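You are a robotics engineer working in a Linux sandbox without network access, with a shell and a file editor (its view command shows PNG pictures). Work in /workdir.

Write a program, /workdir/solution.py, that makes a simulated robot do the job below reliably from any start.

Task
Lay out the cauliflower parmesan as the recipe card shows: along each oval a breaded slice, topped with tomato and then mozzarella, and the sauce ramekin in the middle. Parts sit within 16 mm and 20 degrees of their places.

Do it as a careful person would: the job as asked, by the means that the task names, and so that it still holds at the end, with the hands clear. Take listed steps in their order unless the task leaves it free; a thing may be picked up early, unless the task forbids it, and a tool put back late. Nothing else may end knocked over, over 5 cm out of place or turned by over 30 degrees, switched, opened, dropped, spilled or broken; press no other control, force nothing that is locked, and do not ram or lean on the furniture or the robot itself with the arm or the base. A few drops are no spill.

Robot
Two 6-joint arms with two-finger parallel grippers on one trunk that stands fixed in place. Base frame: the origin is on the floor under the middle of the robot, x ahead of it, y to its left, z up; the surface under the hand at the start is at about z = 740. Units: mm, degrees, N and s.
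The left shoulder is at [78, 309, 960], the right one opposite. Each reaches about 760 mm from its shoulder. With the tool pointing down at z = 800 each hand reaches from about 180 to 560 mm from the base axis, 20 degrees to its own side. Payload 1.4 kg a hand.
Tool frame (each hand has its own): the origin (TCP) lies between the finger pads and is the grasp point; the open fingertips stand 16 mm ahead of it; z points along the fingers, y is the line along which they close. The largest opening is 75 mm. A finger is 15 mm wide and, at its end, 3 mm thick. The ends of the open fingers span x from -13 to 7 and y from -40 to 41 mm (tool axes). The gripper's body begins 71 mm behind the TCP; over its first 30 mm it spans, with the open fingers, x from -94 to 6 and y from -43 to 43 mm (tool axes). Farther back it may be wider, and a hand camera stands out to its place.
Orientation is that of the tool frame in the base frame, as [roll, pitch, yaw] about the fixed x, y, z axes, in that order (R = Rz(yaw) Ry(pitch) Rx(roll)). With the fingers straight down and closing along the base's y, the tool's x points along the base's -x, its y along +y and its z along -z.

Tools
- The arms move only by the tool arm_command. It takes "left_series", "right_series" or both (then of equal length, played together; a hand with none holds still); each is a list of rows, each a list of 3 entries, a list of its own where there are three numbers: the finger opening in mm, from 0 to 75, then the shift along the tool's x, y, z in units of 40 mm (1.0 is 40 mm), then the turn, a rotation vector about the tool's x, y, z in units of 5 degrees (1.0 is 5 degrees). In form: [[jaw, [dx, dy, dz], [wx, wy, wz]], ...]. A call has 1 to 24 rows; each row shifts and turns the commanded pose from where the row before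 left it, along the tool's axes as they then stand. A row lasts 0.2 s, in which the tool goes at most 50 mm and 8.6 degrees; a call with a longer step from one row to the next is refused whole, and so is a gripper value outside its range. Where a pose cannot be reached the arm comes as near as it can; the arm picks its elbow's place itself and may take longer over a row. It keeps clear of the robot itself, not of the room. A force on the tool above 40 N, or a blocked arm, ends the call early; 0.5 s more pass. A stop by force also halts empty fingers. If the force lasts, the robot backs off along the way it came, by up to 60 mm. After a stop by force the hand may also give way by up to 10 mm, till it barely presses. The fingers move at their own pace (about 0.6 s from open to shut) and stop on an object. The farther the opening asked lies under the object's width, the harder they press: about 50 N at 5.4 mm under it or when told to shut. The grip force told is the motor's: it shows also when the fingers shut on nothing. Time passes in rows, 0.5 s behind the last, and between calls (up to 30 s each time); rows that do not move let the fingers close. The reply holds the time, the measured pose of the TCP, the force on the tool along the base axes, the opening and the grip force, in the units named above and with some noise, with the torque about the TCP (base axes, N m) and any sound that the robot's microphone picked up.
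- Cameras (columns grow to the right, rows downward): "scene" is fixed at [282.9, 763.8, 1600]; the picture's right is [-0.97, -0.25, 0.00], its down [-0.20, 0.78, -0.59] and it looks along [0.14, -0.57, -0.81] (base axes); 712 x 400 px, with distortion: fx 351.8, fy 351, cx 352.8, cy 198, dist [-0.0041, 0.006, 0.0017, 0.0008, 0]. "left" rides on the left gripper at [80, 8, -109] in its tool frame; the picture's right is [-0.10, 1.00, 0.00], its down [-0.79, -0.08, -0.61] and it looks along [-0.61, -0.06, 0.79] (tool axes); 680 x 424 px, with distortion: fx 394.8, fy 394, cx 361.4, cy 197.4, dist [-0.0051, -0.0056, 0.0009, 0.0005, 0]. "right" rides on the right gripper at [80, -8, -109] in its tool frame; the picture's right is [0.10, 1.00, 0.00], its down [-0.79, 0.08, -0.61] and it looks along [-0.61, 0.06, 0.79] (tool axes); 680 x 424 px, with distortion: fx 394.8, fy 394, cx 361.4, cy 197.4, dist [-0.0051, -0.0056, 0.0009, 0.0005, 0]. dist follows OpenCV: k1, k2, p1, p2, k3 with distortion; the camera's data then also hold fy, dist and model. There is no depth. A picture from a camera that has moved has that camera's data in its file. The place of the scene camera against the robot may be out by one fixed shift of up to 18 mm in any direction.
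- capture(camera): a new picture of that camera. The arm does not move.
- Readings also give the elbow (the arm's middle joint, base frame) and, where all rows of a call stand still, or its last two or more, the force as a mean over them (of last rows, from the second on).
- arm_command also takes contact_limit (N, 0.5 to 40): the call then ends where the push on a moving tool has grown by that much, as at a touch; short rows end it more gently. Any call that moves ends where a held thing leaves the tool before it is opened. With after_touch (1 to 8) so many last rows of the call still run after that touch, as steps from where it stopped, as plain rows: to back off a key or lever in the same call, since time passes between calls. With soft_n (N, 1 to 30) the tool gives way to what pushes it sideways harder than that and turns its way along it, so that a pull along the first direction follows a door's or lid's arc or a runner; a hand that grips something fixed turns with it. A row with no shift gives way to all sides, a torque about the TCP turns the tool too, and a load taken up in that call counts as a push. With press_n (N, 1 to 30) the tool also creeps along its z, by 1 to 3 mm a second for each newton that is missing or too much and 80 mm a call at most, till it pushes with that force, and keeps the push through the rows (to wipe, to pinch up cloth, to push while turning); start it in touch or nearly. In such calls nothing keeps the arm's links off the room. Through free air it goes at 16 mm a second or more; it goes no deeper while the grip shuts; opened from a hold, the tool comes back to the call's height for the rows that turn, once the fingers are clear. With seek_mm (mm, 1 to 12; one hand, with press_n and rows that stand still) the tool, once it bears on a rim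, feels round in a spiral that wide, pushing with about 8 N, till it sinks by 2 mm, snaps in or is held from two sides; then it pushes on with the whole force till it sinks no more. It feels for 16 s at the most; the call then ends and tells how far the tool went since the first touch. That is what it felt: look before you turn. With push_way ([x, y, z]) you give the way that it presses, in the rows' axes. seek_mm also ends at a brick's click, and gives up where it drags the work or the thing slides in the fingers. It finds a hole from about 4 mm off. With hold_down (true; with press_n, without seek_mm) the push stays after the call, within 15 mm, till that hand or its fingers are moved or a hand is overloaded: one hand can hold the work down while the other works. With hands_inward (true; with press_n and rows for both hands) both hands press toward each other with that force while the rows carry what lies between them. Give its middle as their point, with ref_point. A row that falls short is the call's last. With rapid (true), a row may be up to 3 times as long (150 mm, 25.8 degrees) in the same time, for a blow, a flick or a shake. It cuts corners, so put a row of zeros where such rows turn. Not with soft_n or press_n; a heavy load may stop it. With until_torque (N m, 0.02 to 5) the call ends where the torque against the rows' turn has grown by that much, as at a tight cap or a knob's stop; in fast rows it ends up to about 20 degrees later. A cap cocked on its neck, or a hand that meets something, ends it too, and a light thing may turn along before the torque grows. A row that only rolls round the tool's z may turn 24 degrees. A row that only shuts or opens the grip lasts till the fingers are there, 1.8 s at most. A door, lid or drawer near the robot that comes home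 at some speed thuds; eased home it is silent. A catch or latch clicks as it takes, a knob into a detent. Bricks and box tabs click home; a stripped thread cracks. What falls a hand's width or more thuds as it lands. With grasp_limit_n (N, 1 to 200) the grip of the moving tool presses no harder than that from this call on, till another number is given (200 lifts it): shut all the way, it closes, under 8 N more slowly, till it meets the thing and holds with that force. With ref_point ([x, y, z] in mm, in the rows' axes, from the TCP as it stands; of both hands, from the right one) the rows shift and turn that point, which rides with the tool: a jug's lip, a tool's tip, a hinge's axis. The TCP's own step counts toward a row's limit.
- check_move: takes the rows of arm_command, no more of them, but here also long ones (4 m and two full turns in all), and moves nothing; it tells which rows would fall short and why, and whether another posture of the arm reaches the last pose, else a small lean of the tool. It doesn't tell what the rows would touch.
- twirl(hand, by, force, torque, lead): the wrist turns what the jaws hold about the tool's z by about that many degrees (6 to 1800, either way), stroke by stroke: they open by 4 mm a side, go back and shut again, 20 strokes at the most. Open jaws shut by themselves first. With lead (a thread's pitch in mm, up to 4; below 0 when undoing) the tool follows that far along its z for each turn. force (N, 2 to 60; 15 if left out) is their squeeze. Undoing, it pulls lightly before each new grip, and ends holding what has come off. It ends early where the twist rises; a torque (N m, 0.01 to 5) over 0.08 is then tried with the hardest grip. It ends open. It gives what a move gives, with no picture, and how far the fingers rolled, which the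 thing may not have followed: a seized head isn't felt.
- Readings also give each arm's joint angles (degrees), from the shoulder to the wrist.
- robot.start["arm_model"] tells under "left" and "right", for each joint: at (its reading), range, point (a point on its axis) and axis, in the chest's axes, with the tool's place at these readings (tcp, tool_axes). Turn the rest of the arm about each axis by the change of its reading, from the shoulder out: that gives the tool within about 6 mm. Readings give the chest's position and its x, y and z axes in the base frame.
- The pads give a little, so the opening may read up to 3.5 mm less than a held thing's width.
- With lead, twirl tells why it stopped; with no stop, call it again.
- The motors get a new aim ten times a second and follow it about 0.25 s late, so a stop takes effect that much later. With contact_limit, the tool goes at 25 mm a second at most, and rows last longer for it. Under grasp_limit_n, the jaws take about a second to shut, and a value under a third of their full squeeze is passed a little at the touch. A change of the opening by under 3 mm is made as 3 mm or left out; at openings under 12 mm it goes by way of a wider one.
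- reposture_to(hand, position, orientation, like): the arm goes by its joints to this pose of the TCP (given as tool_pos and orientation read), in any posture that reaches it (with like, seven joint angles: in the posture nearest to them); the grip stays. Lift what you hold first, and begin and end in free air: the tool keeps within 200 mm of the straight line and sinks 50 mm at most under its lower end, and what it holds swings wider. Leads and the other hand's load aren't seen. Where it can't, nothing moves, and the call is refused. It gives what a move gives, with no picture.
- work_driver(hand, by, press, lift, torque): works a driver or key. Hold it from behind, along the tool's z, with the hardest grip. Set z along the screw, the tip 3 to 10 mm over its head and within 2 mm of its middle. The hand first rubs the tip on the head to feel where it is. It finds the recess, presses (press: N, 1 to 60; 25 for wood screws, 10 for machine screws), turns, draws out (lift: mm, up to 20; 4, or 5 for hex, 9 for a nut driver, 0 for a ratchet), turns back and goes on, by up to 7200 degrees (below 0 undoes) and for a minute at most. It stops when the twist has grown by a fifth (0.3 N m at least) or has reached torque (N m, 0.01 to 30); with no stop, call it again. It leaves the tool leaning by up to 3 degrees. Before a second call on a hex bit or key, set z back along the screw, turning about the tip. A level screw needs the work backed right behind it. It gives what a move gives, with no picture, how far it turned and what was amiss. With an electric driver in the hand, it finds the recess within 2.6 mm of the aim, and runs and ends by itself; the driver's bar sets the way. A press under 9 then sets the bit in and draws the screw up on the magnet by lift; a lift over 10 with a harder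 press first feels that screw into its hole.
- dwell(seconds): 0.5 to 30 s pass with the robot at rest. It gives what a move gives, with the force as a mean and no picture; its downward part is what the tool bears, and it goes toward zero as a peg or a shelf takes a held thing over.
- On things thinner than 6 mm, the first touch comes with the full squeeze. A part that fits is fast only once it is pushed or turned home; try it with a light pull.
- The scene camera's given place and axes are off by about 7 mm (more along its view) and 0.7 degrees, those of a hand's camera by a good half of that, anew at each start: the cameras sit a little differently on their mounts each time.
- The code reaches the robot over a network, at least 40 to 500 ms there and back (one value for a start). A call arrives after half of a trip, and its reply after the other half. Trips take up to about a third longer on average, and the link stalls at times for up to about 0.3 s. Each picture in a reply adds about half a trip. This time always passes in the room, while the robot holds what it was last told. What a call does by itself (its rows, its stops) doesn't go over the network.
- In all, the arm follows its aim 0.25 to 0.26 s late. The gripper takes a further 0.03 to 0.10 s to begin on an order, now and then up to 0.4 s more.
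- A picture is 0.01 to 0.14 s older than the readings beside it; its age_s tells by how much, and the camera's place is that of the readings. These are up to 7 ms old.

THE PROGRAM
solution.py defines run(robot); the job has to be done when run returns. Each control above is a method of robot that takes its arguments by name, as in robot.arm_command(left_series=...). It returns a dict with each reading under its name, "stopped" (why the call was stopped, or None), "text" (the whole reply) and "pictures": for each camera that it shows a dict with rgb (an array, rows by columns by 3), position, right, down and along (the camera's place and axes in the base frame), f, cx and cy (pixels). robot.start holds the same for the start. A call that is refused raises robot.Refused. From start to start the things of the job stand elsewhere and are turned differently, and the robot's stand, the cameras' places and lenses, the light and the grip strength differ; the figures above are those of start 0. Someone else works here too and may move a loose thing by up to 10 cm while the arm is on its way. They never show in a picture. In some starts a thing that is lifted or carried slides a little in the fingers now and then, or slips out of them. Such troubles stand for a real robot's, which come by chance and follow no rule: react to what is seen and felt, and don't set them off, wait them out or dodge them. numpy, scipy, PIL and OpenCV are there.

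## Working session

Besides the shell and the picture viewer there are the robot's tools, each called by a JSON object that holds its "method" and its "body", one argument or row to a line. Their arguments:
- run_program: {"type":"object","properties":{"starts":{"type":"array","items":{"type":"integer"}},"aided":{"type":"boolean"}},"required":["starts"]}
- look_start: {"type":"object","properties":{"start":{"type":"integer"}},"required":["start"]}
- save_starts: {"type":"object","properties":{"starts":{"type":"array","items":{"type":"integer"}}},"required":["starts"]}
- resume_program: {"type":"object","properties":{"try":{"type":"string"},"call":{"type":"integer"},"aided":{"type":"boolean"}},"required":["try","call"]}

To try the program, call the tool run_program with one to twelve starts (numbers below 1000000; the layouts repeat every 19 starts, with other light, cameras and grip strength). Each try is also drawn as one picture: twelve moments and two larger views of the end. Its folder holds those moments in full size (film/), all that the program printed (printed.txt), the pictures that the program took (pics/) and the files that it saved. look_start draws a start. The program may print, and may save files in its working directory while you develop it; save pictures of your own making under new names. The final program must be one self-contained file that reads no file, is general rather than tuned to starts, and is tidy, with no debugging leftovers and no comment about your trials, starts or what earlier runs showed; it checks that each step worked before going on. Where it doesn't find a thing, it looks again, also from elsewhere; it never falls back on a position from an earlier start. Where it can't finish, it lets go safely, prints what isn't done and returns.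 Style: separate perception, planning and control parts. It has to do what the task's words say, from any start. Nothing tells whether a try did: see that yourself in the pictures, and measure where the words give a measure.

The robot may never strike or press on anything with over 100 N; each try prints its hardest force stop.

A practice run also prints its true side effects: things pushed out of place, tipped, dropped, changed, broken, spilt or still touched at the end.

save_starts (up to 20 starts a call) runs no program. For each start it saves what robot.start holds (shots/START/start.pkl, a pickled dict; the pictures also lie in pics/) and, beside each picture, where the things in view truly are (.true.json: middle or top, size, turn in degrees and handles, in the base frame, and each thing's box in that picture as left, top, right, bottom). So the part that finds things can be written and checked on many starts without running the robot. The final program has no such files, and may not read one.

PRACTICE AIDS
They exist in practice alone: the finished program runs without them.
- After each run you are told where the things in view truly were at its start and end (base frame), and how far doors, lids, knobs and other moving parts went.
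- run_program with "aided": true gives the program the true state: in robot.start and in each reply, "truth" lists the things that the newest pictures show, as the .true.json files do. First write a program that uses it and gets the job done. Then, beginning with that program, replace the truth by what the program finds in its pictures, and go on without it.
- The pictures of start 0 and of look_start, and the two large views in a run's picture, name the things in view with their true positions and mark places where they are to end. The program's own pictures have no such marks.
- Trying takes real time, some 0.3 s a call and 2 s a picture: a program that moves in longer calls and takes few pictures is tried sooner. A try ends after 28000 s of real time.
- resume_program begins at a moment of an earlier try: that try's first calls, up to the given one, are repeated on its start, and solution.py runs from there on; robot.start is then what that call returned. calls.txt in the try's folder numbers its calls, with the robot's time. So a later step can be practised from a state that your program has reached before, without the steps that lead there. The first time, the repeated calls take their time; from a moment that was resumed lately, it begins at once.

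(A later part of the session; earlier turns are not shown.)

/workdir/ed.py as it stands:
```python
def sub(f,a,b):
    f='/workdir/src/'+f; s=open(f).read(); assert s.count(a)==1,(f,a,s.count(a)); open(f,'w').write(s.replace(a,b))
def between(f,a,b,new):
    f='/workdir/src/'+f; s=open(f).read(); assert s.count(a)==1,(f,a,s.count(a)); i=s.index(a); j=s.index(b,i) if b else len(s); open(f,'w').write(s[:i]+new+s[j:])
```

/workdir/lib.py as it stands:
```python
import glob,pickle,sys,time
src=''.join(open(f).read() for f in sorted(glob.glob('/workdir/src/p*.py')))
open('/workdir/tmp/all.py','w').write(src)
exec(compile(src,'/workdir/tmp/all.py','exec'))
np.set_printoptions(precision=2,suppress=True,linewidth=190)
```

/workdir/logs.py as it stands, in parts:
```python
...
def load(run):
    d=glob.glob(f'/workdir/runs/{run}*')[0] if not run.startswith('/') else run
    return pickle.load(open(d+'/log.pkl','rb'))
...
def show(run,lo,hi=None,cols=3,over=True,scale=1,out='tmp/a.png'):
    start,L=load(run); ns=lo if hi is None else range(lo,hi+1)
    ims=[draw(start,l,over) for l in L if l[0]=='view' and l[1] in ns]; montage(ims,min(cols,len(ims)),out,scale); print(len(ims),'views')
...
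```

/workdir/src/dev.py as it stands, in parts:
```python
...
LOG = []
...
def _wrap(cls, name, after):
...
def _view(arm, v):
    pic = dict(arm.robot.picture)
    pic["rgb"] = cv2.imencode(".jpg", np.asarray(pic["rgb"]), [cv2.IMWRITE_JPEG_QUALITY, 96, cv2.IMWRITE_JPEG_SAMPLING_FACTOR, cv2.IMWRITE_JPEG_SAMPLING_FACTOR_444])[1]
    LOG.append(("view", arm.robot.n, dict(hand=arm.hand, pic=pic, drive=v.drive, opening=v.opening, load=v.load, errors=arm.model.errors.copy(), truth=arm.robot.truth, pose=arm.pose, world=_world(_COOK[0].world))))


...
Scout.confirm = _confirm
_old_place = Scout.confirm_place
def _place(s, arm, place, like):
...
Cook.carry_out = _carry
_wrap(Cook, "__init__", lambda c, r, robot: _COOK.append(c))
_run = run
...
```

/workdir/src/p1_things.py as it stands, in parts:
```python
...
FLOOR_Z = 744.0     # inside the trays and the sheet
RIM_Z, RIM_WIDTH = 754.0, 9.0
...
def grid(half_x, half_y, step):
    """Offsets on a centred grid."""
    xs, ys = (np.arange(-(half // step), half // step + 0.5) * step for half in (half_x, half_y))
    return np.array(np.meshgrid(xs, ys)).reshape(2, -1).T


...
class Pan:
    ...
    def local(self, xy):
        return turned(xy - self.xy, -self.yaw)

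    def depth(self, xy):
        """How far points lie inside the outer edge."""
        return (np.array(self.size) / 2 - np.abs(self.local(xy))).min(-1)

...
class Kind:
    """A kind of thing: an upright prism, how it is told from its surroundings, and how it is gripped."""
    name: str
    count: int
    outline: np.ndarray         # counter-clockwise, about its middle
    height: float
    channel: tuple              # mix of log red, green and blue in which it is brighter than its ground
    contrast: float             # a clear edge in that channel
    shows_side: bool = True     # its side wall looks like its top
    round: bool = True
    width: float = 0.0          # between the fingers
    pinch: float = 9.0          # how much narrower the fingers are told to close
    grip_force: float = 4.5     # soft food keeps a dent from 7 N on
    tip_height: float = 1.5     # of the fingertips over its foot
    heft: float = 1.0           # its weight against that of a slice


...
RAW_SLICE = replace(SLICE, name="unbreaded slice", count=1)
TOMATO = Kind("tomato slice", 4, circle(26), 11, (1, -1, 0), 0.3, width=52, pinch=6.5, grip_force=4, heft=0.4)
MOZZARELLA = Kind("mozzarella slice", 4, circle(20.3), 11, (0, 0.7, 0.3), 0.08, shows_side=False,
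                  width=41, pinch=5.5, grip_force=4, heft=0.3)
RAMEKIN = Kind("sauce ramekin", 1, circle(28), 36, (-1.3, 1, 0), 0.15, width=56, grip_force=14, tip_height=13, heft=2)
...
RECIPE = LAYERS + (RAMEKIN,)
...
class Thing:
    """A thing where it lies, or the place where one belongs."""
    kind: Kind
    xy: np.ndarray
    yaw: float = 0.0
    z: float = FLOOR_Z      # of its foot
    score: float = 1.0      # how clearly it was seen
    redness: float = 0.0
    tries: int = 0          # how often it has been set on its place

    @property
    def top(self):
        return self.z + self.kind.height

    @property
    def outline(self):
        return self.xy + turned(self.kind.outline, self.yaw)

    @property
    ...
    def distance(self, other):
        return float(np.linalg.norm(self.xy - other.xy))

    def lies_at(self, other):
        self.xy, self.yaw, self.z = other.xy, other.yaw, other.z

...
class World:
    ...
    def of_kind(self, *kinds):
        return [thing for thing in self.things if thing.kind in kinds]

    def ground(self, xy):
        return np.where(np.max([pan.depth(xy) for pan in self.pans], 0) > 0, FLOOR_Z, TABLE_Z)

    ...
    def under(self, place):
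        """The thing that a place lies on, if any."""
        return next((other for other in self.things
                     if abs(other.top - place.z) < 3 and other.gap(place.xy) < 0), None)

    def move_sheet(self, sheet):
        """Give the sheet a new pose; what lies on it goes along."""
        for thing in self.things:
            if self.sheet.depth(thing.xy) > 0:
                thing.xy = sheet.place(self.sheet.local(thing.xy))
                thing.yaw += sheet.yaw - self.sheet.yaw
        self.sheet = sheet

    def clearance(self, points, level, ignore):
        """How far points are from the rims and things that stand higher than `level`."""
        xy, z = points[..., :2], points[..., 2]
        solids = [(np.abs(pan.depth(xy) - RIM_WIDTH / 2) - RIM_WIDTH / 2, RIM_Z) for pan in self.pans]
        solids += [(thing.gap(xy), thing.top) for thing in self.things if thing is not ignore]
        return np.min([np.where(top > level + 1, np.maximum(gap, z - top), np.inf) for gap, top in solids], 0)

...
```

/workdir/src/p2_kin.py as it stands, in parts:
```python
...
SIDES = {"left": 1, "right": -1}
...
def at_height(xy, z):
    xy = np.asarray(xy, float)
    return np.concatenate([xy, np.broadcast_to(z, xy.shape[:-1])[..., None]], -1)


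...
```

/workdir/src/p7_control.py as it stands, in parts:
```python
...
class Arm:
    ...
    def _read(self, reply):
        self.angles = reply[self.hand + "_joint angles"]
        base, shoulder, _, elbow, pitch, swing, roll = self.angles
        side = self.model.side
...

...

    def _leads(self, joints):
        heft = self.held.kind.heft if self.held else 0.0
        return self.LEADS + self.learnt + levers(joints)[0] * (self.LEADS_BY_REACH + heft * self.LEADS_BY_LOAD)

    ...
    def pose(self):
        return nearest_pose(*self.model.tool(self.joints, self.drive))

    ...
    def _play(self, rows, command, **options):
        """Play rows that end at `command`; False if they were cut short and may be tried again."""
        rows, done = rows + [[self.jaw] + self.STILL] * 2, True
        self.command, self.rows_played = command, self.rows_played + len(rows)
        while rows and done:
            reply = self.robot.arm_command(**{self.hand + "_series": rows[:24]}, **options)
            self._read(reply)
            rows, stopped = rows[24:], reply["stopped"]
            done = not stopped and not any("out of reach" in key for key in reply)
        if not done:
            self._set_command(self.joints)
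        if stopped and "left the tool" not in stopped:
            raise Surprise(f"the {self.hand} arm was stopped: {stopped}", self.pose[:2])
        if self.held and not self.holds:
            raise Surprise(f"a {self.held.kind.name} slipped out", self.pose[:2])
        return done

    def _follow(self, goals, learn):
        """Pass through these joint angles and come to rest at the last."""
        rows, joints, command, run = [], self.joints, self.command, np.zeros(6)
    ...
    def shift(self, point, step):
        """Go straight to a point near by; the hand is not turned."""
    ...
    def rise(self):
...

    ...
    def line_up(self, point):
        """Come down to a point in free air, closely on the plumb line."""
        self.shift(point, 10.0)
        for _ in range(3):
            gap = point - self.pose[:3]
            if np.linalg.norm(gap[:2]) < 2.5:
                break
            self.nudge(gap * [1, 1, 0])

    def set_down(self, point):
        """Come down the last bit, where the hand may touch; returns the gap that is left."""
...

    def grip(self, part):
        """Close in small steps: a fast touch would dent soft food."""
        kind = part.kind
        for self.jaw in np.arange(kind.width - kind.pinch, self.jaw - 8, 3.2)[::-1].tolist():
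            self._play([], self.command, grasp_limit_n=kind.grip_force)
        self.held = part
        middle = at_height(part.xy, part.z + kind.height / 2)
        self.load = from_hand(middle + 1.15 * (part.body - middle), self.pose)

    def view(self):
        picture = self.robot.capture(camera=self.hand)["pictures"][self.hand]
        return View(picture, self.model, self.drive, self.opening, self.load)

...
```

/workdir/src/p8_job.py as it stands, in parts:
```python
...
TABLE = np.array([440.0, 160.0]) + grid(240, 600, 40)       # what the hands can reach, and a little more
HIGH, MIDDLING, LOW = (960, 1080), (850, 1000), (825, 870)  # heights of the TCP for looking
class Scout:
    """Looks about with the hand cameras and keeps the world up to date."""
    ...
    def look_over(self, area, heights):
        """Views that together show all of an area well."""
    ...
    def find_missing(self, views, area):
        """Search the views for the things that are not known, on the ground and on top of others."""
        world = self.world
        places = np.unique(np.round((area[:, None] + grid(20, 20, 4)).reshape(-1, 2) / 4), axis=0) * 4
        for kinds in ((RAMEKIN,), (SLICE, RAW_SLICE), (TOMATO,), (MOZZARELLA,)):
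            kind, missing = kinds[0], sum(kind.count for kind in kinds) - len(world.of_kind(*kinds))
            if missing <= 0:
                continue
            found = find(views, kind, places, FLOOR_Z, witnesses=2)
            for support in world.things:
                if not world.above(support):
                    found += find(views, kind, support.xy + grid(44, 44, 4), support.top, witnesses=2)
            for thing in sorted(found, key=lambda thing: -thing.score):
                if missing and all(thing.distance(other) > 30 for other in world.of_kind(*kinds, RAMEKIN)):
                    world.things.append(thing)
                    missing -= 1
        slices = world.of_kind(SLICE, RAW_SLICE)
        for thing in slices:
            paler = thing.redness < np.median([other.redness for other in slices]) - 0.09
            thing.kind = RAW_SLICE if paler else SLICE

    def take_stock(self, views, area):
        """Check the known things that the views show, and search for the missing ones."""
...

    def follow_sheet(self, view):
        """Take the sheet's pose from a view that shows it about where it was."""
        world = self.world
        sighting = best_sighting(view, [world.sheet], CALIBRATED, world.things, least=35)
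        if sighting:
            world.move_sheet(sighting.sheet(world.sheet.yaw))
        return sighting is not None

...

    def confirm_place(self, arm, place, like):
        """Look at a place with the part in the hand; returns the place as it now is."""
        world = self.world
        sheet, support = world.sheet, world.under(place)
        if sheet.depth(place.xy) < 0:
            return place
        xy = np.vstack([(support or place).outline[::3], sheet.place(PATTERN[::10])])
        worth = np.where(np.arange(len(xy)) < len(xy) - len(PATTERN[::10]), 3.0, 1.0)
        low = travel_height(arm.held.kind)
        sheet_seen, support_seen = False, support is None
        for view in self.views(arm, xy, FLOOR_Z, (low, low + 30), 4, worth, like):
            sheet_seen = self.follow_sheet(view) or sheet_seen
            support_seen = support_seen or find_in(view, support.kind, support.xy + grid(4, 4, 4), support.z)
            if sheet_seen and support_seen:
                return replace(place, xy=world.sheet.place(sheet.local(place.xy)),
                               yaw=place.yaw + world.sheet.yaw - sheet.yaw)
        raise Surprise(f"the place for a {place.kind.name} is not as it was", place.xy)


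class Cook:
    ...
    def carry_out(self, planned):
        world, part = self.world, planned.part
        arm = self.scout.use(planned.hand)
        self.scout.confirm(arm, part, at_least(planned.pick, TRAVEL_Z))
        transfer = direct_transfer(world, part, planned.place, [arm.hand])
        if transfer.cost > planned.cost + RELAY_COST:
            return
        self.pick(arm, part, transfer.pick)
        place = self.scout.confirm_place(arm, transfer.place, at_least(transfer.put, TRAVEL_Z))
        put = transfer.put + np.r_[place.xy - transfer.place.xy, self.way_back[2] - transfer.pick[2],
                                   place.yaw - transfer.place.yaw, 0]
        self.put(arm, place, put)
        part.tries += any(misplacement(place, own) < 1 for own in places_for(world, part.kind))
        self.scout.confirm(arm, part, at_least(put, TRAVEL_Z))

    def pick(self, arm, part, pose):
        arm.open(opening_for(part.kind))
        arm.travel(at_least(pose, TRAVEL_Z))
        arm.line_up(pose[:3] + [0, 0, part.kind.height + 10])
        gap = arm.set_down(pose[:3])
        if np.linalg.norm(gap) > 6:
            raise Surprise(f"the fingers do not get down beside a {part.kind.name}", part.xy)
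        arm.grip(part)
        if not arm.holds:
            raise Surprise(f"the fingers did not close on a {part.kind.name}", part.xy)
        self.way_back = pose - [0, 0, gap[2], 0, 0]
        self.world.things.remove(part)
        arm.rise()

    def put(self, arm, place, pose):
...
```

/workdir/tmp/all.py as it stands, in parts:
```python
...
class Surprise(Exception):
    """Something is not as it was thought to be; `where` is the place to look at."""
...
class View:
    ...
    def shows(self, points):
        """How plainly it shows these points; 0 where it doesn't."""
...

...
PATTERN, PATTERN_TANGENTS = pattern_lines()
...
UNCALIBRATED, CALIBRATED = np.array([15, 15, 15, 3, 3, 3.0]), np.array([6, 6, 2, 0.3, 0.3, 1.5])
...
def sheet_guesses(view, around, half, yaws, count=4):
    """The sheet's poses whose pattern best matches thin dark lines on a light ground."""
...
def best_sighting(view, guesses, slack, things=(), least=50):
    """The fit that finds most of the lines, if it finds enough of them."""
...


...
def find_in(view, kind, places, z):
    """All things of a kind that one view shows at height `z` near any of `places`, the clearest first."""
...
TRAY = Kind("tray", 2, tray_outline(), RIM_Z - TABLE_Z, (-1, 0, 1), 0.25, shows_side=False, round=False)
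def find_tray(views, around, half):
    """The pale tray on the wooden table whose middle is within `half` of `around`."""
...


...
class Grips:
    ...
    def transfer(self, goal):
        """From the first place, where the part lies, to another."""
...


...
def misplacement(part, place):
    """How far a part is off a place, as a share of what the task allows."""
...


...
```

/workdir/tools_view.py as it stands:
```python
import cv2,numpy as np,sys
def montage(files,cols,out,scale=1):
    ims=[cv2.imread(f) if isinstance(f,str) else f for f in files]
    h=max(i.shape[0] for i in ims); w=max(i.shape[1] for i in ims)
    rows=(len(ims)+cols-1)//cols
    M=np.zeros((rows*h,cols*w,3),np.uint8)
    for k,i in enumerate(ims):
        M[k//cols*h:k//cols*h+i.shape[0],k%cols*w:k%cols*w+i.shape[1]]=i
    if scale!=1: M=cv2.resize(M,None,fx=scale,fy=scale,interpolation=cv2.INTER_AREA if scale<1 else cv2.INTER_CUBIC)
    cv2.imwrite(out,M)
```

View /workdir/runs/010_start0/film.png

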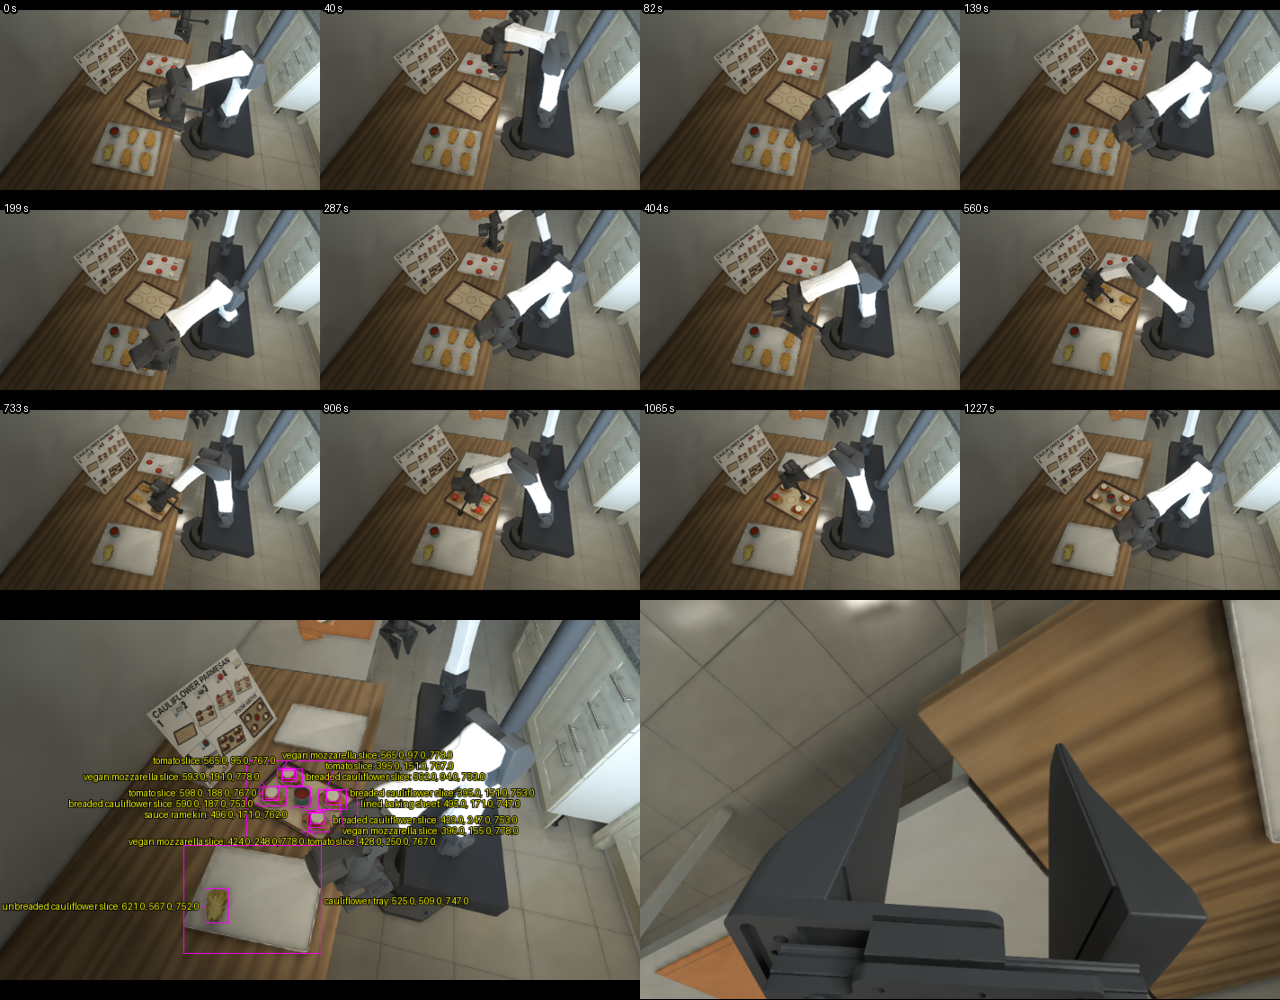

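```bash
cd /workdir && cat > t13.py <<'EOF'
from logs import *
start,L=load(sys.argv[1]); out=[];last=None;t=0
for l in L:
    if l[0]=='call' and l[2]!='capture':
        r=l[4]
        if 'grasp_limit_n' in l[3]:
            if not out or l[1]>last+2: out.append('#%d lim %g:'%(l[1],l[3]['grasp_limit_n']))
            h=min(SIDES,key=lambda h:r[h+'_tool_pos'][2]); last=l[1]
            out[-1]+=' %.1f/%.1fN%s(%.1f)'%(r[h+'_grip_width'],r[h+'_finger_force'],'!' if r['stopped'] else '',r['time_s']-t)
        t=r['time_s']
print('\n'.join(out))
EOF
python t13.py 010; python - <<'EOF'
from logs import *
show('010',[276,295,305,310,331,338,341,355,365],cols=3,over=False,scale=.75)
EOF
```

```text
#133 lim 4.5: 66.1/0.1N(1.4) 61.9/0.0N(1.0) 58.0/0.0N(1.0) 55.6/3.1N!(1.6) 55.6/3.4N(1.0) 55.6/2.9N(1.0) 55.6/3.3N(1.0)
#159 lim 4.5: 63.5/0.1N(1.4) 60.7/0.1N(1.0) 59.6/0.0N(1.6) 55.6/0.0N(1.2) 52.6/4.8N(1.0) 52.6/5.4N(1.0) 52.6/4.6N(1.0)
#204 lim 4.5: 63.7/0.0N(1.4) 60.8/0.1N(1.0) 59.8/0.1N(1.5) 55.8/0.2N(1.2) 52.6/4.2N(1.0) 52.6/3.9N(1.0) 52.6/3.9N(1.0)
#230 lim 4.5: 64.6/0.5N(1.2) 60.7/0.0N(1.0) 57.8/0.3N(1.0) 54.2/1.7N(1.0) 52.9/4.4N(1.7) 52.9/4.5N(1.0) 52.9/4.0N(1.0)
#255 lim 4.5: 65.2/0.1N(1.2) 62.3/0.3N(1.0) 58.3/1.2N(1.0) 55.3/4.9N(1.0) 55.3/4.6N(1.0) 55.3/4.9N(1.0) 55.3/4.5N(1.0)
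#285 lim 4: 61.9/0.0N(1.4) 59.0/0.2N(1.0) 55.1/0.0N(1.0) 51.1/1.0N(1.0) 49.1/1.0N(1.4) 44.6/2.5N!(1.1)
#320 lim 4: 62.5/0.6N(1.2) 58.7/2.0N(1.2) 55.1/1.8N(1.0) 51.5/2.3N(1.0) 49.1/0.8N!(1.4) 38.3/13.4N!(1.1)
#346 lim 4: 61.4/0.1N(1.4) 57.2/0.0N(1.0) 54.4/0.0N(0.9) 51.5/0.9N(1.0) 48.4/0.1N(1.5) 45.7/1.7N(1.2)
#376 lim 4: 61.6/0.1N(1.4) 57.6/0.0N(1.0) 54.5/0.0N(1.0) 50.8/0.2N(1.0) 49.0/0.7N(1.7) 44.5/2.8N!(1.1)
#408 lim 4: 51.8/0.1N(1.4) 47.9/0.5N(1.0) 43.7/0.1N(1.0) 40.9/0.0N(1.0) 40.0/6.3N(1.7) 40.0/7.2N(1.0)
#438 lim 4: 51.5/0.1N(1.2) 48.4/0.0N(1.0) 44.5/0.1N(0.9) 40.3/0.1N(1.5) 39.8/5.0N(1.5) 39.8/5.3N(1.0)
#462 lim 4: 50.8/0.1N(1.2) 46.6/0.0N(0.9) 45.7/0.1N(1.6) 41.8/0.1N(1.5) 40.0/6.1N(1.0) 40.0/6.0N(1.0)
#489 lim 4: 50.0/1.0N(1.4) 49.0/0.1N(1.5) 46.1/0.1N(1.0) 41.9/0.0N(1.3) 39.4/7.3N(1.0) 39.4/7.3N(1.0)
#522 lim 14: 66.2/0.1N(1.2) 63.2/0.2N(1.0) 60.1/0.1N(1.0) 57.2/0.0N(1.0) 55.3/15.2N(1.0) 55.3/14.7N(1.0) 55.3/15.0N(0.9)
9 views
```

View /workdir/tmp/a.png

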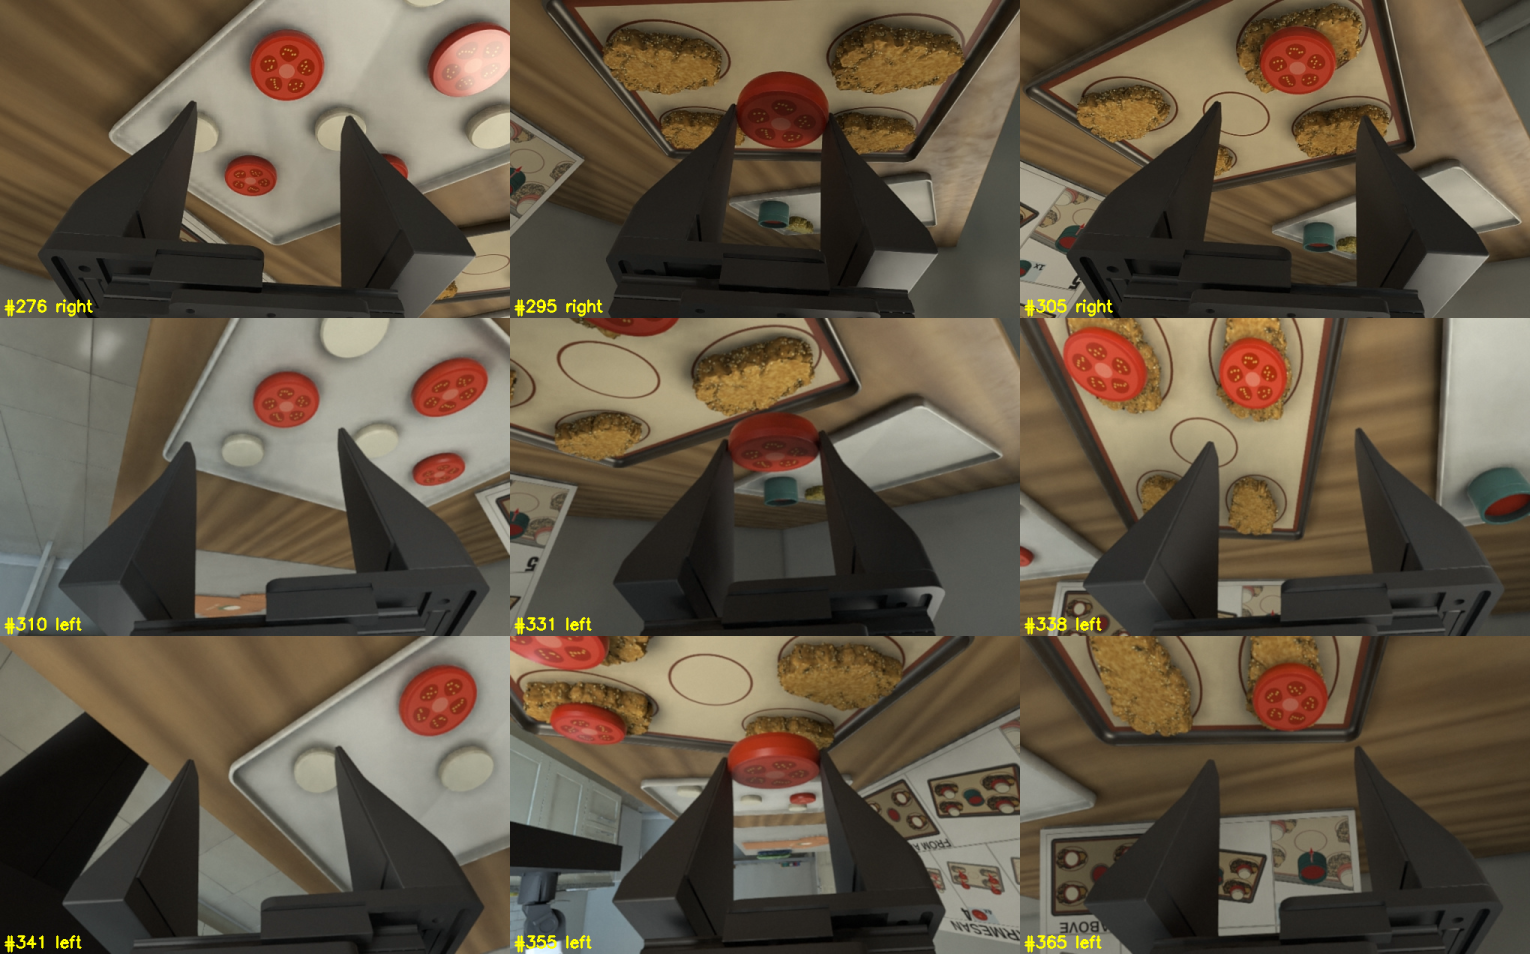

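```bash
cd /workdir && cat > solution.py <<'EOF'
S=[[0,0,0],[0,0,0]]
def run(robot):
    def do(jaw,n=2,**k):
        r=robot.arm_command(right_series=[[jaw]+S]*n,**k); do.t,dt=r['time_s'],r['time_s']-do.t
        return '%g>%.1f/%.1f%s(%.1f)'%(jaw,r['right_grip_width'],r['right_finger_force'],'!' if r['stopped'] else '',dt)
    do.t=robot.start['time_s']
    do(70,grasp_limit_n=200)
    for seq in [(58,54,50,46)]*3+[(55,51,47)]*3+[(53,47)]*3+[(47,)]*3+[(55,51,47)]*2:
        print(' '.join([do(j,1) for j in seq]+[do(seq[-1],5),do(70)]))
EOF
```

```text
(no output)
```

{"method": "resume_program", "body": {
  "try": "010_start0",
  "call": 284,
  "aided": true
}}

```text
start 0: the program ran to its end; ended at 716 s after 65 calls; force stops 0; side effects: none; picture: runs/011_start0/film.png
truly, at the start (base frame, mm): lined baking sheet middle [495.0, 171.0, 747.0], turned -19.0 degrees; breaded cauliflower slice middle [416.0, 562.0, 753.0], turned -83.0 degrees; tomato slice middle [404.0, -169.0, 749.0], turned -94.0 degrees; vegan mozzarella slice middle [409.0, -96.0, 749.0], turned -94.0 degrees; breaded cauliflower slice middle [423.0, 444.0, 753.0], turned 90.0 degrees; tomato slice middle [509.0, -102.0, 749.0], turned -44.0 degrees; vegan mozzarella slice middle [399.0, -241.0, 749.0], turned -94.0 degrees; breaded cauliflower slice middle [516.0, 568.0, 753.0], turned 97.0 degrees; tomato slice middle [499.0, -248.0, 749.0], turned 6.0 degrees; vegan mozzarella slice middle [504.0, -175.0, 749.0], turned -94.0 degrees; breaded cauliflower slice middle [523.0, 450.0, 753.0], turned -90.0 degrees; tomato slice middle [604.0, -181.0, 749.0], turned 56.0 degrees; vegan mozzarella slice middle [599.0, -254.0, 749.0], turned -94.0 degrees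; sauce ramekin middle [628.0, 455.0, 762.0], turned -87.0 degrees; topping tray middle [504.0, -175.0, 747.0], turned -94.0 degrees; cauliflower tray middle [525.0, 509.0, 747.0], turned -87.0 degrees
truly, at the end (base frame, mm): lined baking sheet middle [495.0, 171.0, 747.0], turned -19.0 degrees; breaded cauliflower slice middle [429.0, 247.0, 753.0], turned -21.0 degrees; tomato slice middle [404.0, -169.0, 749.0], turned -94.0 degrees; vegan mozzarella slice middle [409.0, -96.0, 749.0], turned -94.0 degrees; breaded cauliflower slice middle [562.0, 93.0, 753.0], turned -22.0 degrees; tomato slice middle [509.0, -102.0, 749.0], turned -44.0 degrees; vegan mozzarella slice middle [399.0, -241.0, 749.0], turned -94.0 degrees; breaded cauliflower slice middle [590.0, 187.0, 753.0], turned -19.0 degrees; tomato slice middle [500.0, -249.0, 749.0], turned 8.0 degrees; vegan mozzarella slice middle [504.0, -175.0, 749.0], turned -94.0 degrees; breaded cauliflower slice middle [395.0, 151.0, 753.0], turned -21.0 degrees; tomato slice middle [604.0, -181.0, 749.0], turned 56.0 degrees; vegan mozzarella slice middle [599.0, -254.0, 749.0], turned -94.0 degrees; sauce ramekin middle [628.0, 455.0, 762.0], turned -87.0 degrees; topping tray middle [504.0, -175.0, 747.0], turned -94.0 degrees; cauliflower tray middle [525.0, 509.0, 747.0], turned -87.0 degrees
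58>58.0/0.0(0.8) 54>54.0/0.1(0.8) 50>48.2/1.2(0.8) 46>46.4/11.2(1.5) 46>46.1/1.3(1.6) 70>70.0/0.0(1.2)
58>58.0/0.0(1.0) 54>54.0/0.1(1.0) 50>50.0/0.1(1.2) 46>45.2/1.1!(1.1) 46>45.2/1.6(1.6) 70>70.2/0.0(1.2)
58>58.1/0.1(1.0) 54>54.2/0.0(0.8) 50>50.2/0.1(0.9) 46>44.5/2.3!(1.0) 46>44.5/2.6(1.6) 70>70.4/0.1(1.2)
55>55.4/0.0(0.9) 51>51.5/0.0(1.0) 47>45.4/1.2(1.3) 47>45.5/0.7(1.6) 70>70.6/0.0(1.2)
55>55.4/0.1(1.0) 51>51.5/0.1(1.0) 47>45.5/0.9(1.2) 47>45.5/1.4(1.6) 70>70.6/0.0(1.2)
55>55.4/0.1(1.0) 51>51.5/0.0(0.7) 47>45.7/1.7!(1.0) 47>45.7/0.8(1.5) 70>69.7/0.0(1.2)
53>52.7/0.1(1.0) 47>46.8/0.6!(1.4) 47>47.0/0.6(1.6) 70>69.8/0.1(1.6)
53>52.7/0.0(1.0) 47>47.0/0.8!(1.1) 47>47.0/0.3(1.6) 70>70.0/0.0(1.2)
53>52.9/0.1(1.0) 47>46.6/0.1!(1.0) 47>46.6/1.0(1.6) 70>69.7/0.0(1.1)
47>46.8/0.8!(1.3) 47>46.8/0.6(1.6) 70>69.8/0.1(1.1)
47>47.0/0.9(1.0) 47>47.0/0.9(1.6) 70>70.0/0.0(1.2)
47>45.5/1.1(1.0) 47>45.5/1.0(1.6) 70>69.5/0.1(1.2)
55>54.5/0.0(1.0) 51>50.6/0.0(1.3) 47>45.5/1.4(1.2) 47>45.5/0.8(1.6) 70>69.7/0.0(1.2)
55>54.5/0.2(1.0) 51>50.6/0.1(0.8) 47>46.6/0.1!(1.0) 47>46.6/0.7(1.6) 70>69.7/0.1(1.2)
```

```bash
cd /workdir && python - <<'EOF'
from ed import *
sub('p1_things.py','''    pinch: float = 9.0          # how much narrower the fingers are told to close
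    grip_force: float = 4.5     # soft food keeps a dent from 7 N on
''','''    grip_force: float = 4.0     # food keeps a dent from 7 N on
    squash: float = 0.0         # how far it may be squeezed, if it is soft
''')
sub('p1_things.py',"width=52, pinch=6.5, grip_force=4, heft=0.4)","width=52, grip_force=2.5, squash=7.5, heft=0.4)")
sub('p1_things.py',"width=41, pinch=5.5, grip_force=4, heft=0.3)","width=41, grip_force=3, heft=0.3)")
between('p1_things.py','    def move_sheet(self','    def clearance','''    def pan_under(self, xy):
        return next((pan for pan in self.pans if pan.depth(xy) > 0), None)

    def things_after(self, pan, moved):
        """Copies of the things as they lie when a pan takes another pose and its load goes along."""
        return [replace(thing, xy=moved.place(pan.local(thing.xy)), yaw=thing.yaw + moved.yaw - pan.yaw)
                if pan.depth(thing.xy) > 0 else thing for thing in self.things]

    def move(self, pan, moved):
        for thing, after in zip(self.things, self.things_after(pan, moved)):
            thing.lies_at(after)
        pan.xy, pan.yaw = moved.xy, moved.yaw

''')
sub('p1_things.py',"    tries: int = 0          # how often it has been set on its place\n","    tries: int = 0          # how often it has been set on its place\n    doubts: int = 0         # how often it was not seen from between the fingers\n")
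between('p7_control.py','    def grip(self, part):','        self.held = part','''    def grip(self, part):
        """A firm part is gripped by force. A soft one is gripped by width: the force limit acts too late for it."""
        kind = part.kind
        if kind.squash:
            for self.jaw in (kind.width - kind.squash + np.array([12.0, 8.0, 4.0, 0.0])).tolist():
                self._play([], self.command, grasp_limit_n=200)
                if self.opening < kind.width - 2 and self._feel() > kind.grip_force:
                    break
        else:
            self.jaw = 0.0
            self._play([[self.jaw] + self.STILL], self.command, grasp_limit_n=kind.grip_force)
''')
sub('p7_control.py','''    def _leads(self, joints):''','''    def _feel(self):
        """The grip force at rest, as the median of three readings."""
        readings = [self.squeeze]
        for _ in range(2):
            self._read(self.robot.dwell(seconds=0.5))
            readings.append(self.squeeze)
        self.squeeze = float(np.median(readings))
        return self.squeeze

    def _leads(self, joints):''')
sub('p7_control.py','''        if self.held and not self.holds:
            raise Surprise(f"a {self.held.kind.name} slipped out", self.pose[:2])
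        return done
''','''        if self.held and not self.holds:
            self._feel()
            if not self.holds:
                raise Surprise(f"a {self.held.kind.name} slipped out", self.pose[:2])
        return done
''')
between('p8_job.py','    def follow_sheet(self','    def confirm_place','''    def follow_sheet(self, view, guess=None):
        """Take the sheet's pose from a view that shows it about where it was, or where it is guessed."""
        world = self.world
        guess = guess or world.sheet
        sighting = best_sighting(view, [guess], CALIBRATED, world.things_after(world.sheet, guess), least=35)
        if sighting:
            world.move(world.sheet, sighting.sheet(guess.yaw))
        return sighting is not None

    def check_sheet(self, views):
        """False if the views should show the sheet, but don't, not even a hand's length away."""
        sheet = self.world.sheet
        pattern = at_height(sheet.place(PATTERN[::5]), FLOOR_Z)
        shown = {view: view.shows(pattern).mean() for view in views}
        views = sorted((view for view in views if shown[view] > 0.3), key=shown.get, reverse=True)
        return (not views or any(self.follow_sheet(view) for view in views)
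                or any(self.follow_sheet(view, guess) for view in views
                       for guess in sheet_guesses(view, sheet.xy, 120, sheet.yaw + np.arange(-44, 45, 3.0))))

    def check_trays(self, views):
        for tray in self.world.trays:
            rim = at_height(tray.place(TRAY.outline), RIM_Z)
            if np.mean(np.max([view.shows(rim) for view in views], 0) > 0.2) > 0.75:
                found = find_tray(views, tray.xy, 20) or find_tray(views, tray.xy, 120)
                if found:
                    tray.xy, tray.yaw = found.xy, found.yaw

    def survey(self, where=None):
        """Look at the table anew: round a place first, then at all of it if something is missing."""
        world = self.world
        areas = [] if where is None else [(TABLE[np.linalg.norm(TABLE - where, axis=1) < 170], MIDDLING)]
        for area, heights in areas + [(TABLE, HIGH)]:
            views = self.look_over(area, heights)
            sheet_found = self.check_sheet(views)
            self.check_trays(views)
            self.take_stock(views, area)
            if sheet_found and all(len(world.of_kind(kind)) >= kind.count for kind in RECIPE):
                break

    def confirm(self, arm, thing, like):
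        """Look at a thing from near and correct its pose.

        The two arms disagree a little about a place, so a tray and its load are shifted along with it.
        """
        world = self.world
        pan = world.pan_under(thing.xy)
        for view in self.views(arm, thing.xy + 1.2 * (thing.outline[::3] - thing.xy), thing.top, LOW, 3, like=like):
            if pan is world.sheet:
                self.follow_sheet(view)
            found = find_in(view, thing.kind, thing.xy + grid(28, 28, 4), thing.z)
            if found:
                if pan in world.trays and found[0].distance(thing) < 20:
                    world.move(pan, replace(pan, xy=pan.xy + found[0].xy - thing.xy))
                return thing.lies_at(found[0])
        raise Surprise(f"a {thing.kind.name} is not where it was", thing.xy)

    def last_look(self, arm, part):
        """Look at a part from just over it; returns how far it lies from where it was thought to be."""
        found = find_in(arm.view(), part.kind, part.xy + grid(12, 12, 4), part.z)
        if found and misplacement(found[0], part) < 0.6:
            return found[0].xy - part.xy
        part.doubts += 1
        if found or part.doubts < 2:
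            raise Surprise(f"a {part.kind.name} does not lie between the fingers", part.xy)
        return np.zeros(2)

''')
sub('p8_job.py','''        sheet, support = world.sheet, world.under(place)
''','''        sheet, support = replace(world.sheet), world.under(place)
''')
sub('p8_job.py','''        arm.line_up(pose[:3] + [0, 0, part.kind.height + 10])
        gap = arm.set_down(pose[:3])
''','''        hover = np.array([0, 0, part.kind.height + 10])
        arm.line_up(pose[:3] + hover)
        offset = self.scout.last_look(arm, part)
        part.xy, pose = part.xy + offset, pose + np.r_[offset, 0, 0, 0]
        arm.line_up(pose[:3] + hover)
        gap = arm.set_down(pose[:3])
''')
sub('p8_job.py','''        self.pick(arm, part, transfer.pick)
        place =''','''        self.way_back = self.pick(arm, part, transfer.pick)
        arm.rise()
        place =''')
sub('p8_job.py','''        self.way_back = pose - [0, 0, gap[2], 0, 0]
        self.world.things.remove(part)
        arm.rise()
''','''        self.world.things.remove(part)
        return pose - [0, 0, gap[2], 0, 0]
''')
sub('p8_job.py','''    def pick(self, arm, part, pose):
''','''    def pick(self, arm, part, pose):
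        """Grip a part; returns the pose at which the hand has it."""
''')
sub('p7_control.py','''        self.shift(point, 10.0)
        for _ in range(3):
            gap''','''        if self.pose[2] > point[2] + 8:
            self.shift(point, 10.0)
        for _ in range(3):
            gap''')
sub('p8_job.py','''            for thing in sorted(found, key=lambda thing: -thing.score):
                if missing and all(''','''            for thing in sorted(found, key=lambda thing: -thing.score):
                if thing.z == FLOOR_Z and len(world.trays) == 2:
                    thing.z = float(world.ground(thing.xy))
                if missing and all(''')
sub('dev.py','''_old_place = Scout''','''_wrap(Scout, "last_look", lambda s, r, arm, part: print("   #%d look" % arm.robot.n, r))
_wrap(World, "move", lambda w, r, pan, moved: None)
_old_place = Scout''')
sub('dev.py','''_wrap(Cook, "__init__"''','''_old_survey = Scout.survey
def _survey(s, where=None):
    print("#%d survey" % s.arms["left"].robot.n, where)
    _old_survey(s, where)
Scout.survey = _survey
_wrap(Cook, "__init__"''')
sub('dev.py','''    LOG.append(("view", arm.robot.n, dict(''','''    LOG.append(("view", arm.robot.n, dict(t=arm.robot.t, ''')
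EOF
python build.py dev
```

```text
1818 lines
```

{"method": "run_program", "body": {
  "starts": [1,2,3,4],
  "aided": true
}}

```text
start 1: the program ran to its end; ended at 1099 s after 506 calls; force stops 0; side effects: none; picture: runs/012_start1/film.png
truly, at the start (base frame, mm): lined baking sheet middle [330.0, 150.0, 747.0], turned -6.0 degrees; breaded cauliflower slice middle [288.0, 478.0, 753.0], turned -86.0 degrees; tomato slice middle [247.0, -163.0, 749.0], turned -88.0 degrees; vegan mozzarella slice middle [245.0, -90.0, 749.0], turned -88.0 degrees; breaded cauliflower slice middle [288.0, 360.0, 753.0], turned 87.0 degrees; tomato slice middle [345.0, -87.0, 749.0], turned -38.0 degrees; vegan mozzarella slice middle [250.0, -236.0, 749.0], turned -88.0 degrees; breaded cauliflower slice middle [388.0, 477.0, 753.0], turned 94.0 degrees; tomato slice middle [350.0, -233.0, 749.0], turned 12.0 degrees; vegan mozzarella slice middle [347.0, -160.0, 749.0], turned -88.0 degrees; breaded cauliflower slice middle [387.0, 359.0, 753.0], turned -93.0 degrees; tomato slice middle [447.0, -157.0, 749.0], turned 62.0 degrees; vegan mozzarella slice middle [449.0, -230.0, 749.0], turned -88.0 degrees; sauce ramekin middle [493.0, 358.0, 762.0], turned -90.0 degrees; topping tray middle [347.0, -160.0, 747.0], turned -88.0 degrees; cauliflower tray middle [393.0, 418.0, 747.0], turned -90.0 degrees
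truly, at the end (base frame, mm): lined baking sheet middle [330.0, 150.0, 747.0], turned -6.0 degrees; breaded cauliflower slice middle [246.0, 208.0, 753.0], turned -7.0 degrees; tomato slice middle [242.0, 211.0, 767.0], turned -52.0 degrees; vegan mozzarella slice middle [422.0, 191.0, 778.0], turned -44.0 degrees; breaded cauliflower slice middle [238.0, 109.0, 753.0], turned -7.0 degrees; tomato slice middle [422.0, 191.0, 767.0], turned 6.0 degrees; vegan mozzarella slice middle [239.0, 112.0, 778.0], turned -73.0 degrees; breaded cauliflower slice middle [424.0, 190.0, 753.0], turned -7.0 degrees; tomato slice middle [242.0, 113.0, 767.0], turned 27.0 degrees; vegan mozzarella slice middle [247.0, 216.0, 778.0], turned -44.0 degrees; breaded cauliflower slice middle [414.0, 90.0, 753.0], turned -9.0 degrees; tomato slice middle [413.0, 92.0, 767.0], turned 86.0 degrees; vegan mozzarella slice middle [417.0, 95.0, 778.0], turned -84.0 degrees; sauce ramekin middle [331.0, 149.0, 762.0], turned -150.0 degrees; cauliflower tray middle [393.0, 418.0, 747.0], turned -90.0 degrees; unbreaded cauliflower slice middle [492.0, 470.0, 752.0], turned -82.0 degrees
Looking again: a mozzarella slice does not lie between the fingers.
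All parts are in place.
calls 506 time 1099.2 cpu 24

start 2: the program ran to its end; ended at 1482 s after 612 calls; force stops 0; side effects: parm tomato2 broken; parm tomato3 broken; picture: runs/012_start2/film.png
truly, at the start (base frame, mm): lined baking sheet middle [491.0, 279.0, 747.0], turned -107.0 degrees; breaded cauliflower slice middle [426.0, 670.0, 753.0], turned -88.0 degrees; tomato slice middle [393.0, -90.0, 749.0], turned -86.0 degrees; vegan mozzarella slice middle [387.0, -18.0, 749.0], turned -86.0 degrees; breaded cauliflower slice middle [423.0, 552.0, 753.0], turned 85.0 degrees; tomato slice middle [487.0, -10.0, 749.0], turned -36.0 degrees; vegan mozzarella slice middle [398.0, -163.0, 749.0], turned -86.0 degrees; breaded cauliflower slice middle [526.0, 667.0, 753.0], turned 92.0 degrees; tomato slice middle [498.0, -155.0, 749.0], turned 14.0 degrees; vegan mozzarella slice middle [492.0, -83.0, 749.0], turned -86.0 degrees; breaded cauliflower slice middle [523.0, 550.0, 753.0], turned -95.0 degrees; tomato slice middle [592.0, -75.0, 749.0], turned 64.0 degrees; vegan mozzarella slice middle [598.0, -148.0, 749.0], turned -86.0 degrees; sauce ramekin middle [628.0, 545.0, 762.0], turned -92.0 degrees; topping tray middle [492.0, -83.0, 747.0], turned -86.0 degrees; cauliflower tray middle [530.0, 608.0, 747.0], turned -92.0 degrees
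truly, at the end (base frame, mm): lined baking sheet middle [491.0, 279.0, 747.0], turned -107.0 degrees; breaded cauliflower slice middle [468.0, 376.0, 753.0], turned -110.0 degrees; tomato slice middle [468.0, 376.0, 767.0], turned -22.0 degrees; vegan mozzarella slice middle [469.0, 377.0, 778.0], turned -32.0 degrees; breaded cauliflower slice middle [416.0, 209.0, 753.0], turned -109.0 degrees; tomato slice middle [559.0, 347.0, 767.0], turned 29.0 degrees; vegan mozzarella slice middle [509.0, 181.0, 778.0], turned -52.0 degrees; breaded cauliflower slice middle [512.0, 183.0, 753.0], turned -106.0 degrees; tomato slice middle [516.0, 178.0, 767.0], turned 177.0 degrees; vegan mozzarella slice middle [564.0, 349.0, 778.0], turned -42.0 degrees; breaded cauliflower slice middle [563.0, 349.0, 753.0], turned -107.0 degrees; tomato slice middle [418.0, 210.0, 767.0], turned 109.0 degrees; vegan mozzarella slice middle [420.0, 213.0, 778.0], turned -32.0 degrees; sauce ramekin middle [488.0, 278.0, 762.0], turned -121.0 degrees; cauliflower tray middle [530.0, 608.0, 747.0], turned -92.0 degrees; unbreaded cauliflower slice middle [631.0, 657.0, 752.0], turned -84.0 degrees
Looking again: a tomato slice does not lie between the fingers.
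Looking again: a tomato slice slipped out.
Looking again: a tomato slice does not lie between the fingers.
Looking again: a mozzarella slice does not lie between the fingers.
Looking again: a mozzarella slice does not lie between the fingers.
All parts are in place.
calls 612 time 1482.1 cpu 26

start 3: the program ran to its end; ended at 1324 s after 591 calls; force stops 0; side effects: parm tomato0 broken; parm tomato2 broken; parm tomato3 broken; picture: runs/012_start3/film.png
truly, at the start (base frame, mm): lined baking sheet middle [436.0, 87.0, 747.0], turned -96.0 degrees; breaded cauliflower slice middle [366.0, 479.0, 753.0], turned -93.0 degrees; tomato slice middle [340.0, -264.0, 749.0], turned -89.0 degrees; vegan mozzarella slice middle [339.0, -191.0, 749.0], turned -89.0 degrees; breaded cauliflower slice middle [351.0, 362.0, 753.0], turned 80.0 degrees; tomato slice middle [439.0, -189.0, 749.0], turned -39.0 degrees; vegan mozzarella slice middle [341.0, -337.0, 749.0], turned -89.0 degrees; breaded cauliflower slice middle [466.0, 467.0, 753.0], turned 87.0 degrees; tomato slice middle [441.0, -335.0, 749.0], turned 11.0 degrees; vegan mozzarella slice middle [440.0, -262.0, 749.0], turned -89.0 degrees; breaded cauliflower slice middle [450.0, 350.0, 753.0], turned -100.0 degrees; tomato slice middle [540.0, -260.0, 749.0], turned 61.0 degrees; vegan mozzarella slice middle [541.0, -333.0, 749.0], turned -89.0 degrees; sauce ramekin middle [554.0, 335.0, 762.0], turned -97.0 degrees; cauliflower tray middle [463.0, 407.0, 747.0], turned -97.0 degrees; topping tray middle [440.0, -262.0, 747.0], turned -89.0 degrees
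truly, at the end (base frame, mm): lined baking sheet middle [436.0, 87.0, 747.0], turned -96.0 degrees; breaded cauliflower slice middle [397.0, 182.0, 753.0], turned 83.0 degrees; tomato slice middle [397.0, 182.0, 767.0], turned -47.0 degrees; vegan mozzarella slice middle [495.0, 171.0, 778.0], turned -47.0 degrees; breaded cauliflower slice middle [475.0, -6.0, 753.0], turned -98.0 degrees; tomato slice middle [490.0, 172.0, 767.0], turned 15.0 degrees; vegan mozzarella slice middle [378.0, 5.0, 778.0], turned -96.0 degrees; breaded cauliflower slice middle [494.0, 168.0, 753.0], turned -97.0 degrees; tomato slice middle [382.0, 9.0, 767.0], turned 5.0 degrees; vegan mozzarella slice middle [398.0, 179.0, 778.0], turned -33.0 degrees; breaded cauliflower slice middle [378.0, 4.0, 753.0], turned -98.0 degrees; tomato slice middle [480.0, -4.0, 767.0], turned 93.0 degrees; sauce ramekin middle [440.0, 86.0, 762.0], turned -137.0 degrees; cauliflower tray middle [463.0, 407.0, 747.0], turned -97.0 degrees; topping tray middle [442.0, -266.0, 747.0], turned -89.0 degrees; unbreaded cauliflower slice middle [568.0, 446.0, 752.0], turned -89.0 degrees
Looking again: the fingers did not close on a tomato slice.
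Looking again: a tomato slice does not lie between the fingers.
Looking again: the fingers do not get down beside a tomato slice.
All parts are in place.
calls 591 time 1324.2 cpu 25

start 4: the program ran to its end; ended at 846 s after 350 calls; force stops 1, the hardest at 40 N; side effects: parm tomato3 broken; picture: runs/012_start4/film.png
truly, at the start (base frame, mm): lined baking sheet middle [483.0, 92.0, 747.0], turned -79.0 degrees; breaded cauliflower slice middle [382.0, 486.0, 753.0], turned -87.0 degrees; tomato slice middle [335.0, -249.0, 749.0], turned -92.0 degrees; vegan mozzarella slice middle [338.0, -176.0, 749.0], turned -92.0 degrees; breaded cauliflower slice middle [380.0, 368.0, 753.0], turned 86.0 degrees; tomato slice middle [438.0, -180.0, 749.0], turned -42.0 degrees; vegan mozzarella slice middle [332.0, -321.0, 749.0], turned -92.0 degrees; breaded cauliflower slice middle [482.0, 484.0, 753.0], turned 93.0 degrees; tomato slice middle [432.0, -326.0, 749.0], turned 8.0 degrees; vegan mozzarella slice middle [435.0, -253.0, 749.0], turned -92.0 degrees; breaded cauliflower slice middle [480.0, 366.0, 753.0], turned -94.0 degrees; tomato slice middle [535.0, -257.0, 749.0], turned 58.0 degrees; vegan mozzarella slice middle [532.0, -330.0, 749.0], turned -92.0 degrees; sauce ramekin middle [585.0, 363.0, 762.0], turned -91.0 degrees; cauliflower tray middle [486.0, 425.0, 747.0], turned -91.0 degrees; topping tray middle [435.0, -253.0, 747.0], turned -92.0 degrees
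truly, at the end (base frame, mm): lined baking sheet middle [483.0, 92.0, 747.0], turned -79.0 degrees; breaded cauliflower slice middle [417.0, 164.0, 753.0], turned -81.0 degrees; tomato slice middle [335.0, -249.0, 749.0], turned -92.0 degrees; vegan mozzarella slice middle [338.0, -176.0, 749.0], turned -92.0 degrees; breaded cauliflower slice middle [546.0, 13.0, 753.0], turned -81.0 degrees; tomato slice middle [438.0, -180.0, 749.0], turned -42.0 degrees; vegan mozzarella slice middle [332.0, -322.0, 749.0], turned -92.0 degrees; breaded cauliflower slice middle [512.0, 188.0, 753.0], turned -81.0 degrees; tomato slice middle [440.0, -13.0, 767.0], turned 3.0 degrees; vegan mozzarella slice middle [435.0, -253.0, 749.0], turned -92.0 degrees; breaded cauliflower slice middle [450.0, -5.0, 753.0], turned -80.0 degrees; tomato slice middle [537.0, 4.0, 767.0], turned 85.0 degrees; vegan mozzarella slice middle [532.0, -330.0, 749.0], turned -92.0 degrees; sauce ramekin middle [585.0, 363.0, 762.0], turned -91.0 degrees; topping tray middle [435.0, -253.0, 747.0], turned -92.0 degrees; recipe card middle [777.0, -171.0, 873.0], turned -101.0 degrees
Looking again: a breaded slice slipped out.
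Looking again: a breaded slice does not lie between the fingers.
Looking again: a tomato slice does not lie between the fingers.
Looking again: a tomato slice slipped out.
Stopping: the right arm was stopped: stopped in row 10 (right hand): the arm was blocked (hand on something outside); the commanded pose is now the measured one.
Traceback (most recent call last):
  File "solution.py", line 1810, in run
  File "solution.py", line 1710, in run
  File "solution.py", line 1696, in finish
  File "solution.py", line 1692, in let_go
  File "solution.py", line 1310, in rise
  File "solution.py", line 1743, in new
  File "solution.py", line 1293, in shift
  File "solution.py", line 1271, in _follow
  File "solution.py", line 1256, in _play
<run_path>.Surprise: the right arm was stopped: stopped in row 7 (right hand): the force on the tool passed its limit at 40 N (the readings are from after the stop); the commanded pose is now the measured one
calls 350 time 846.3 cpu 24
```

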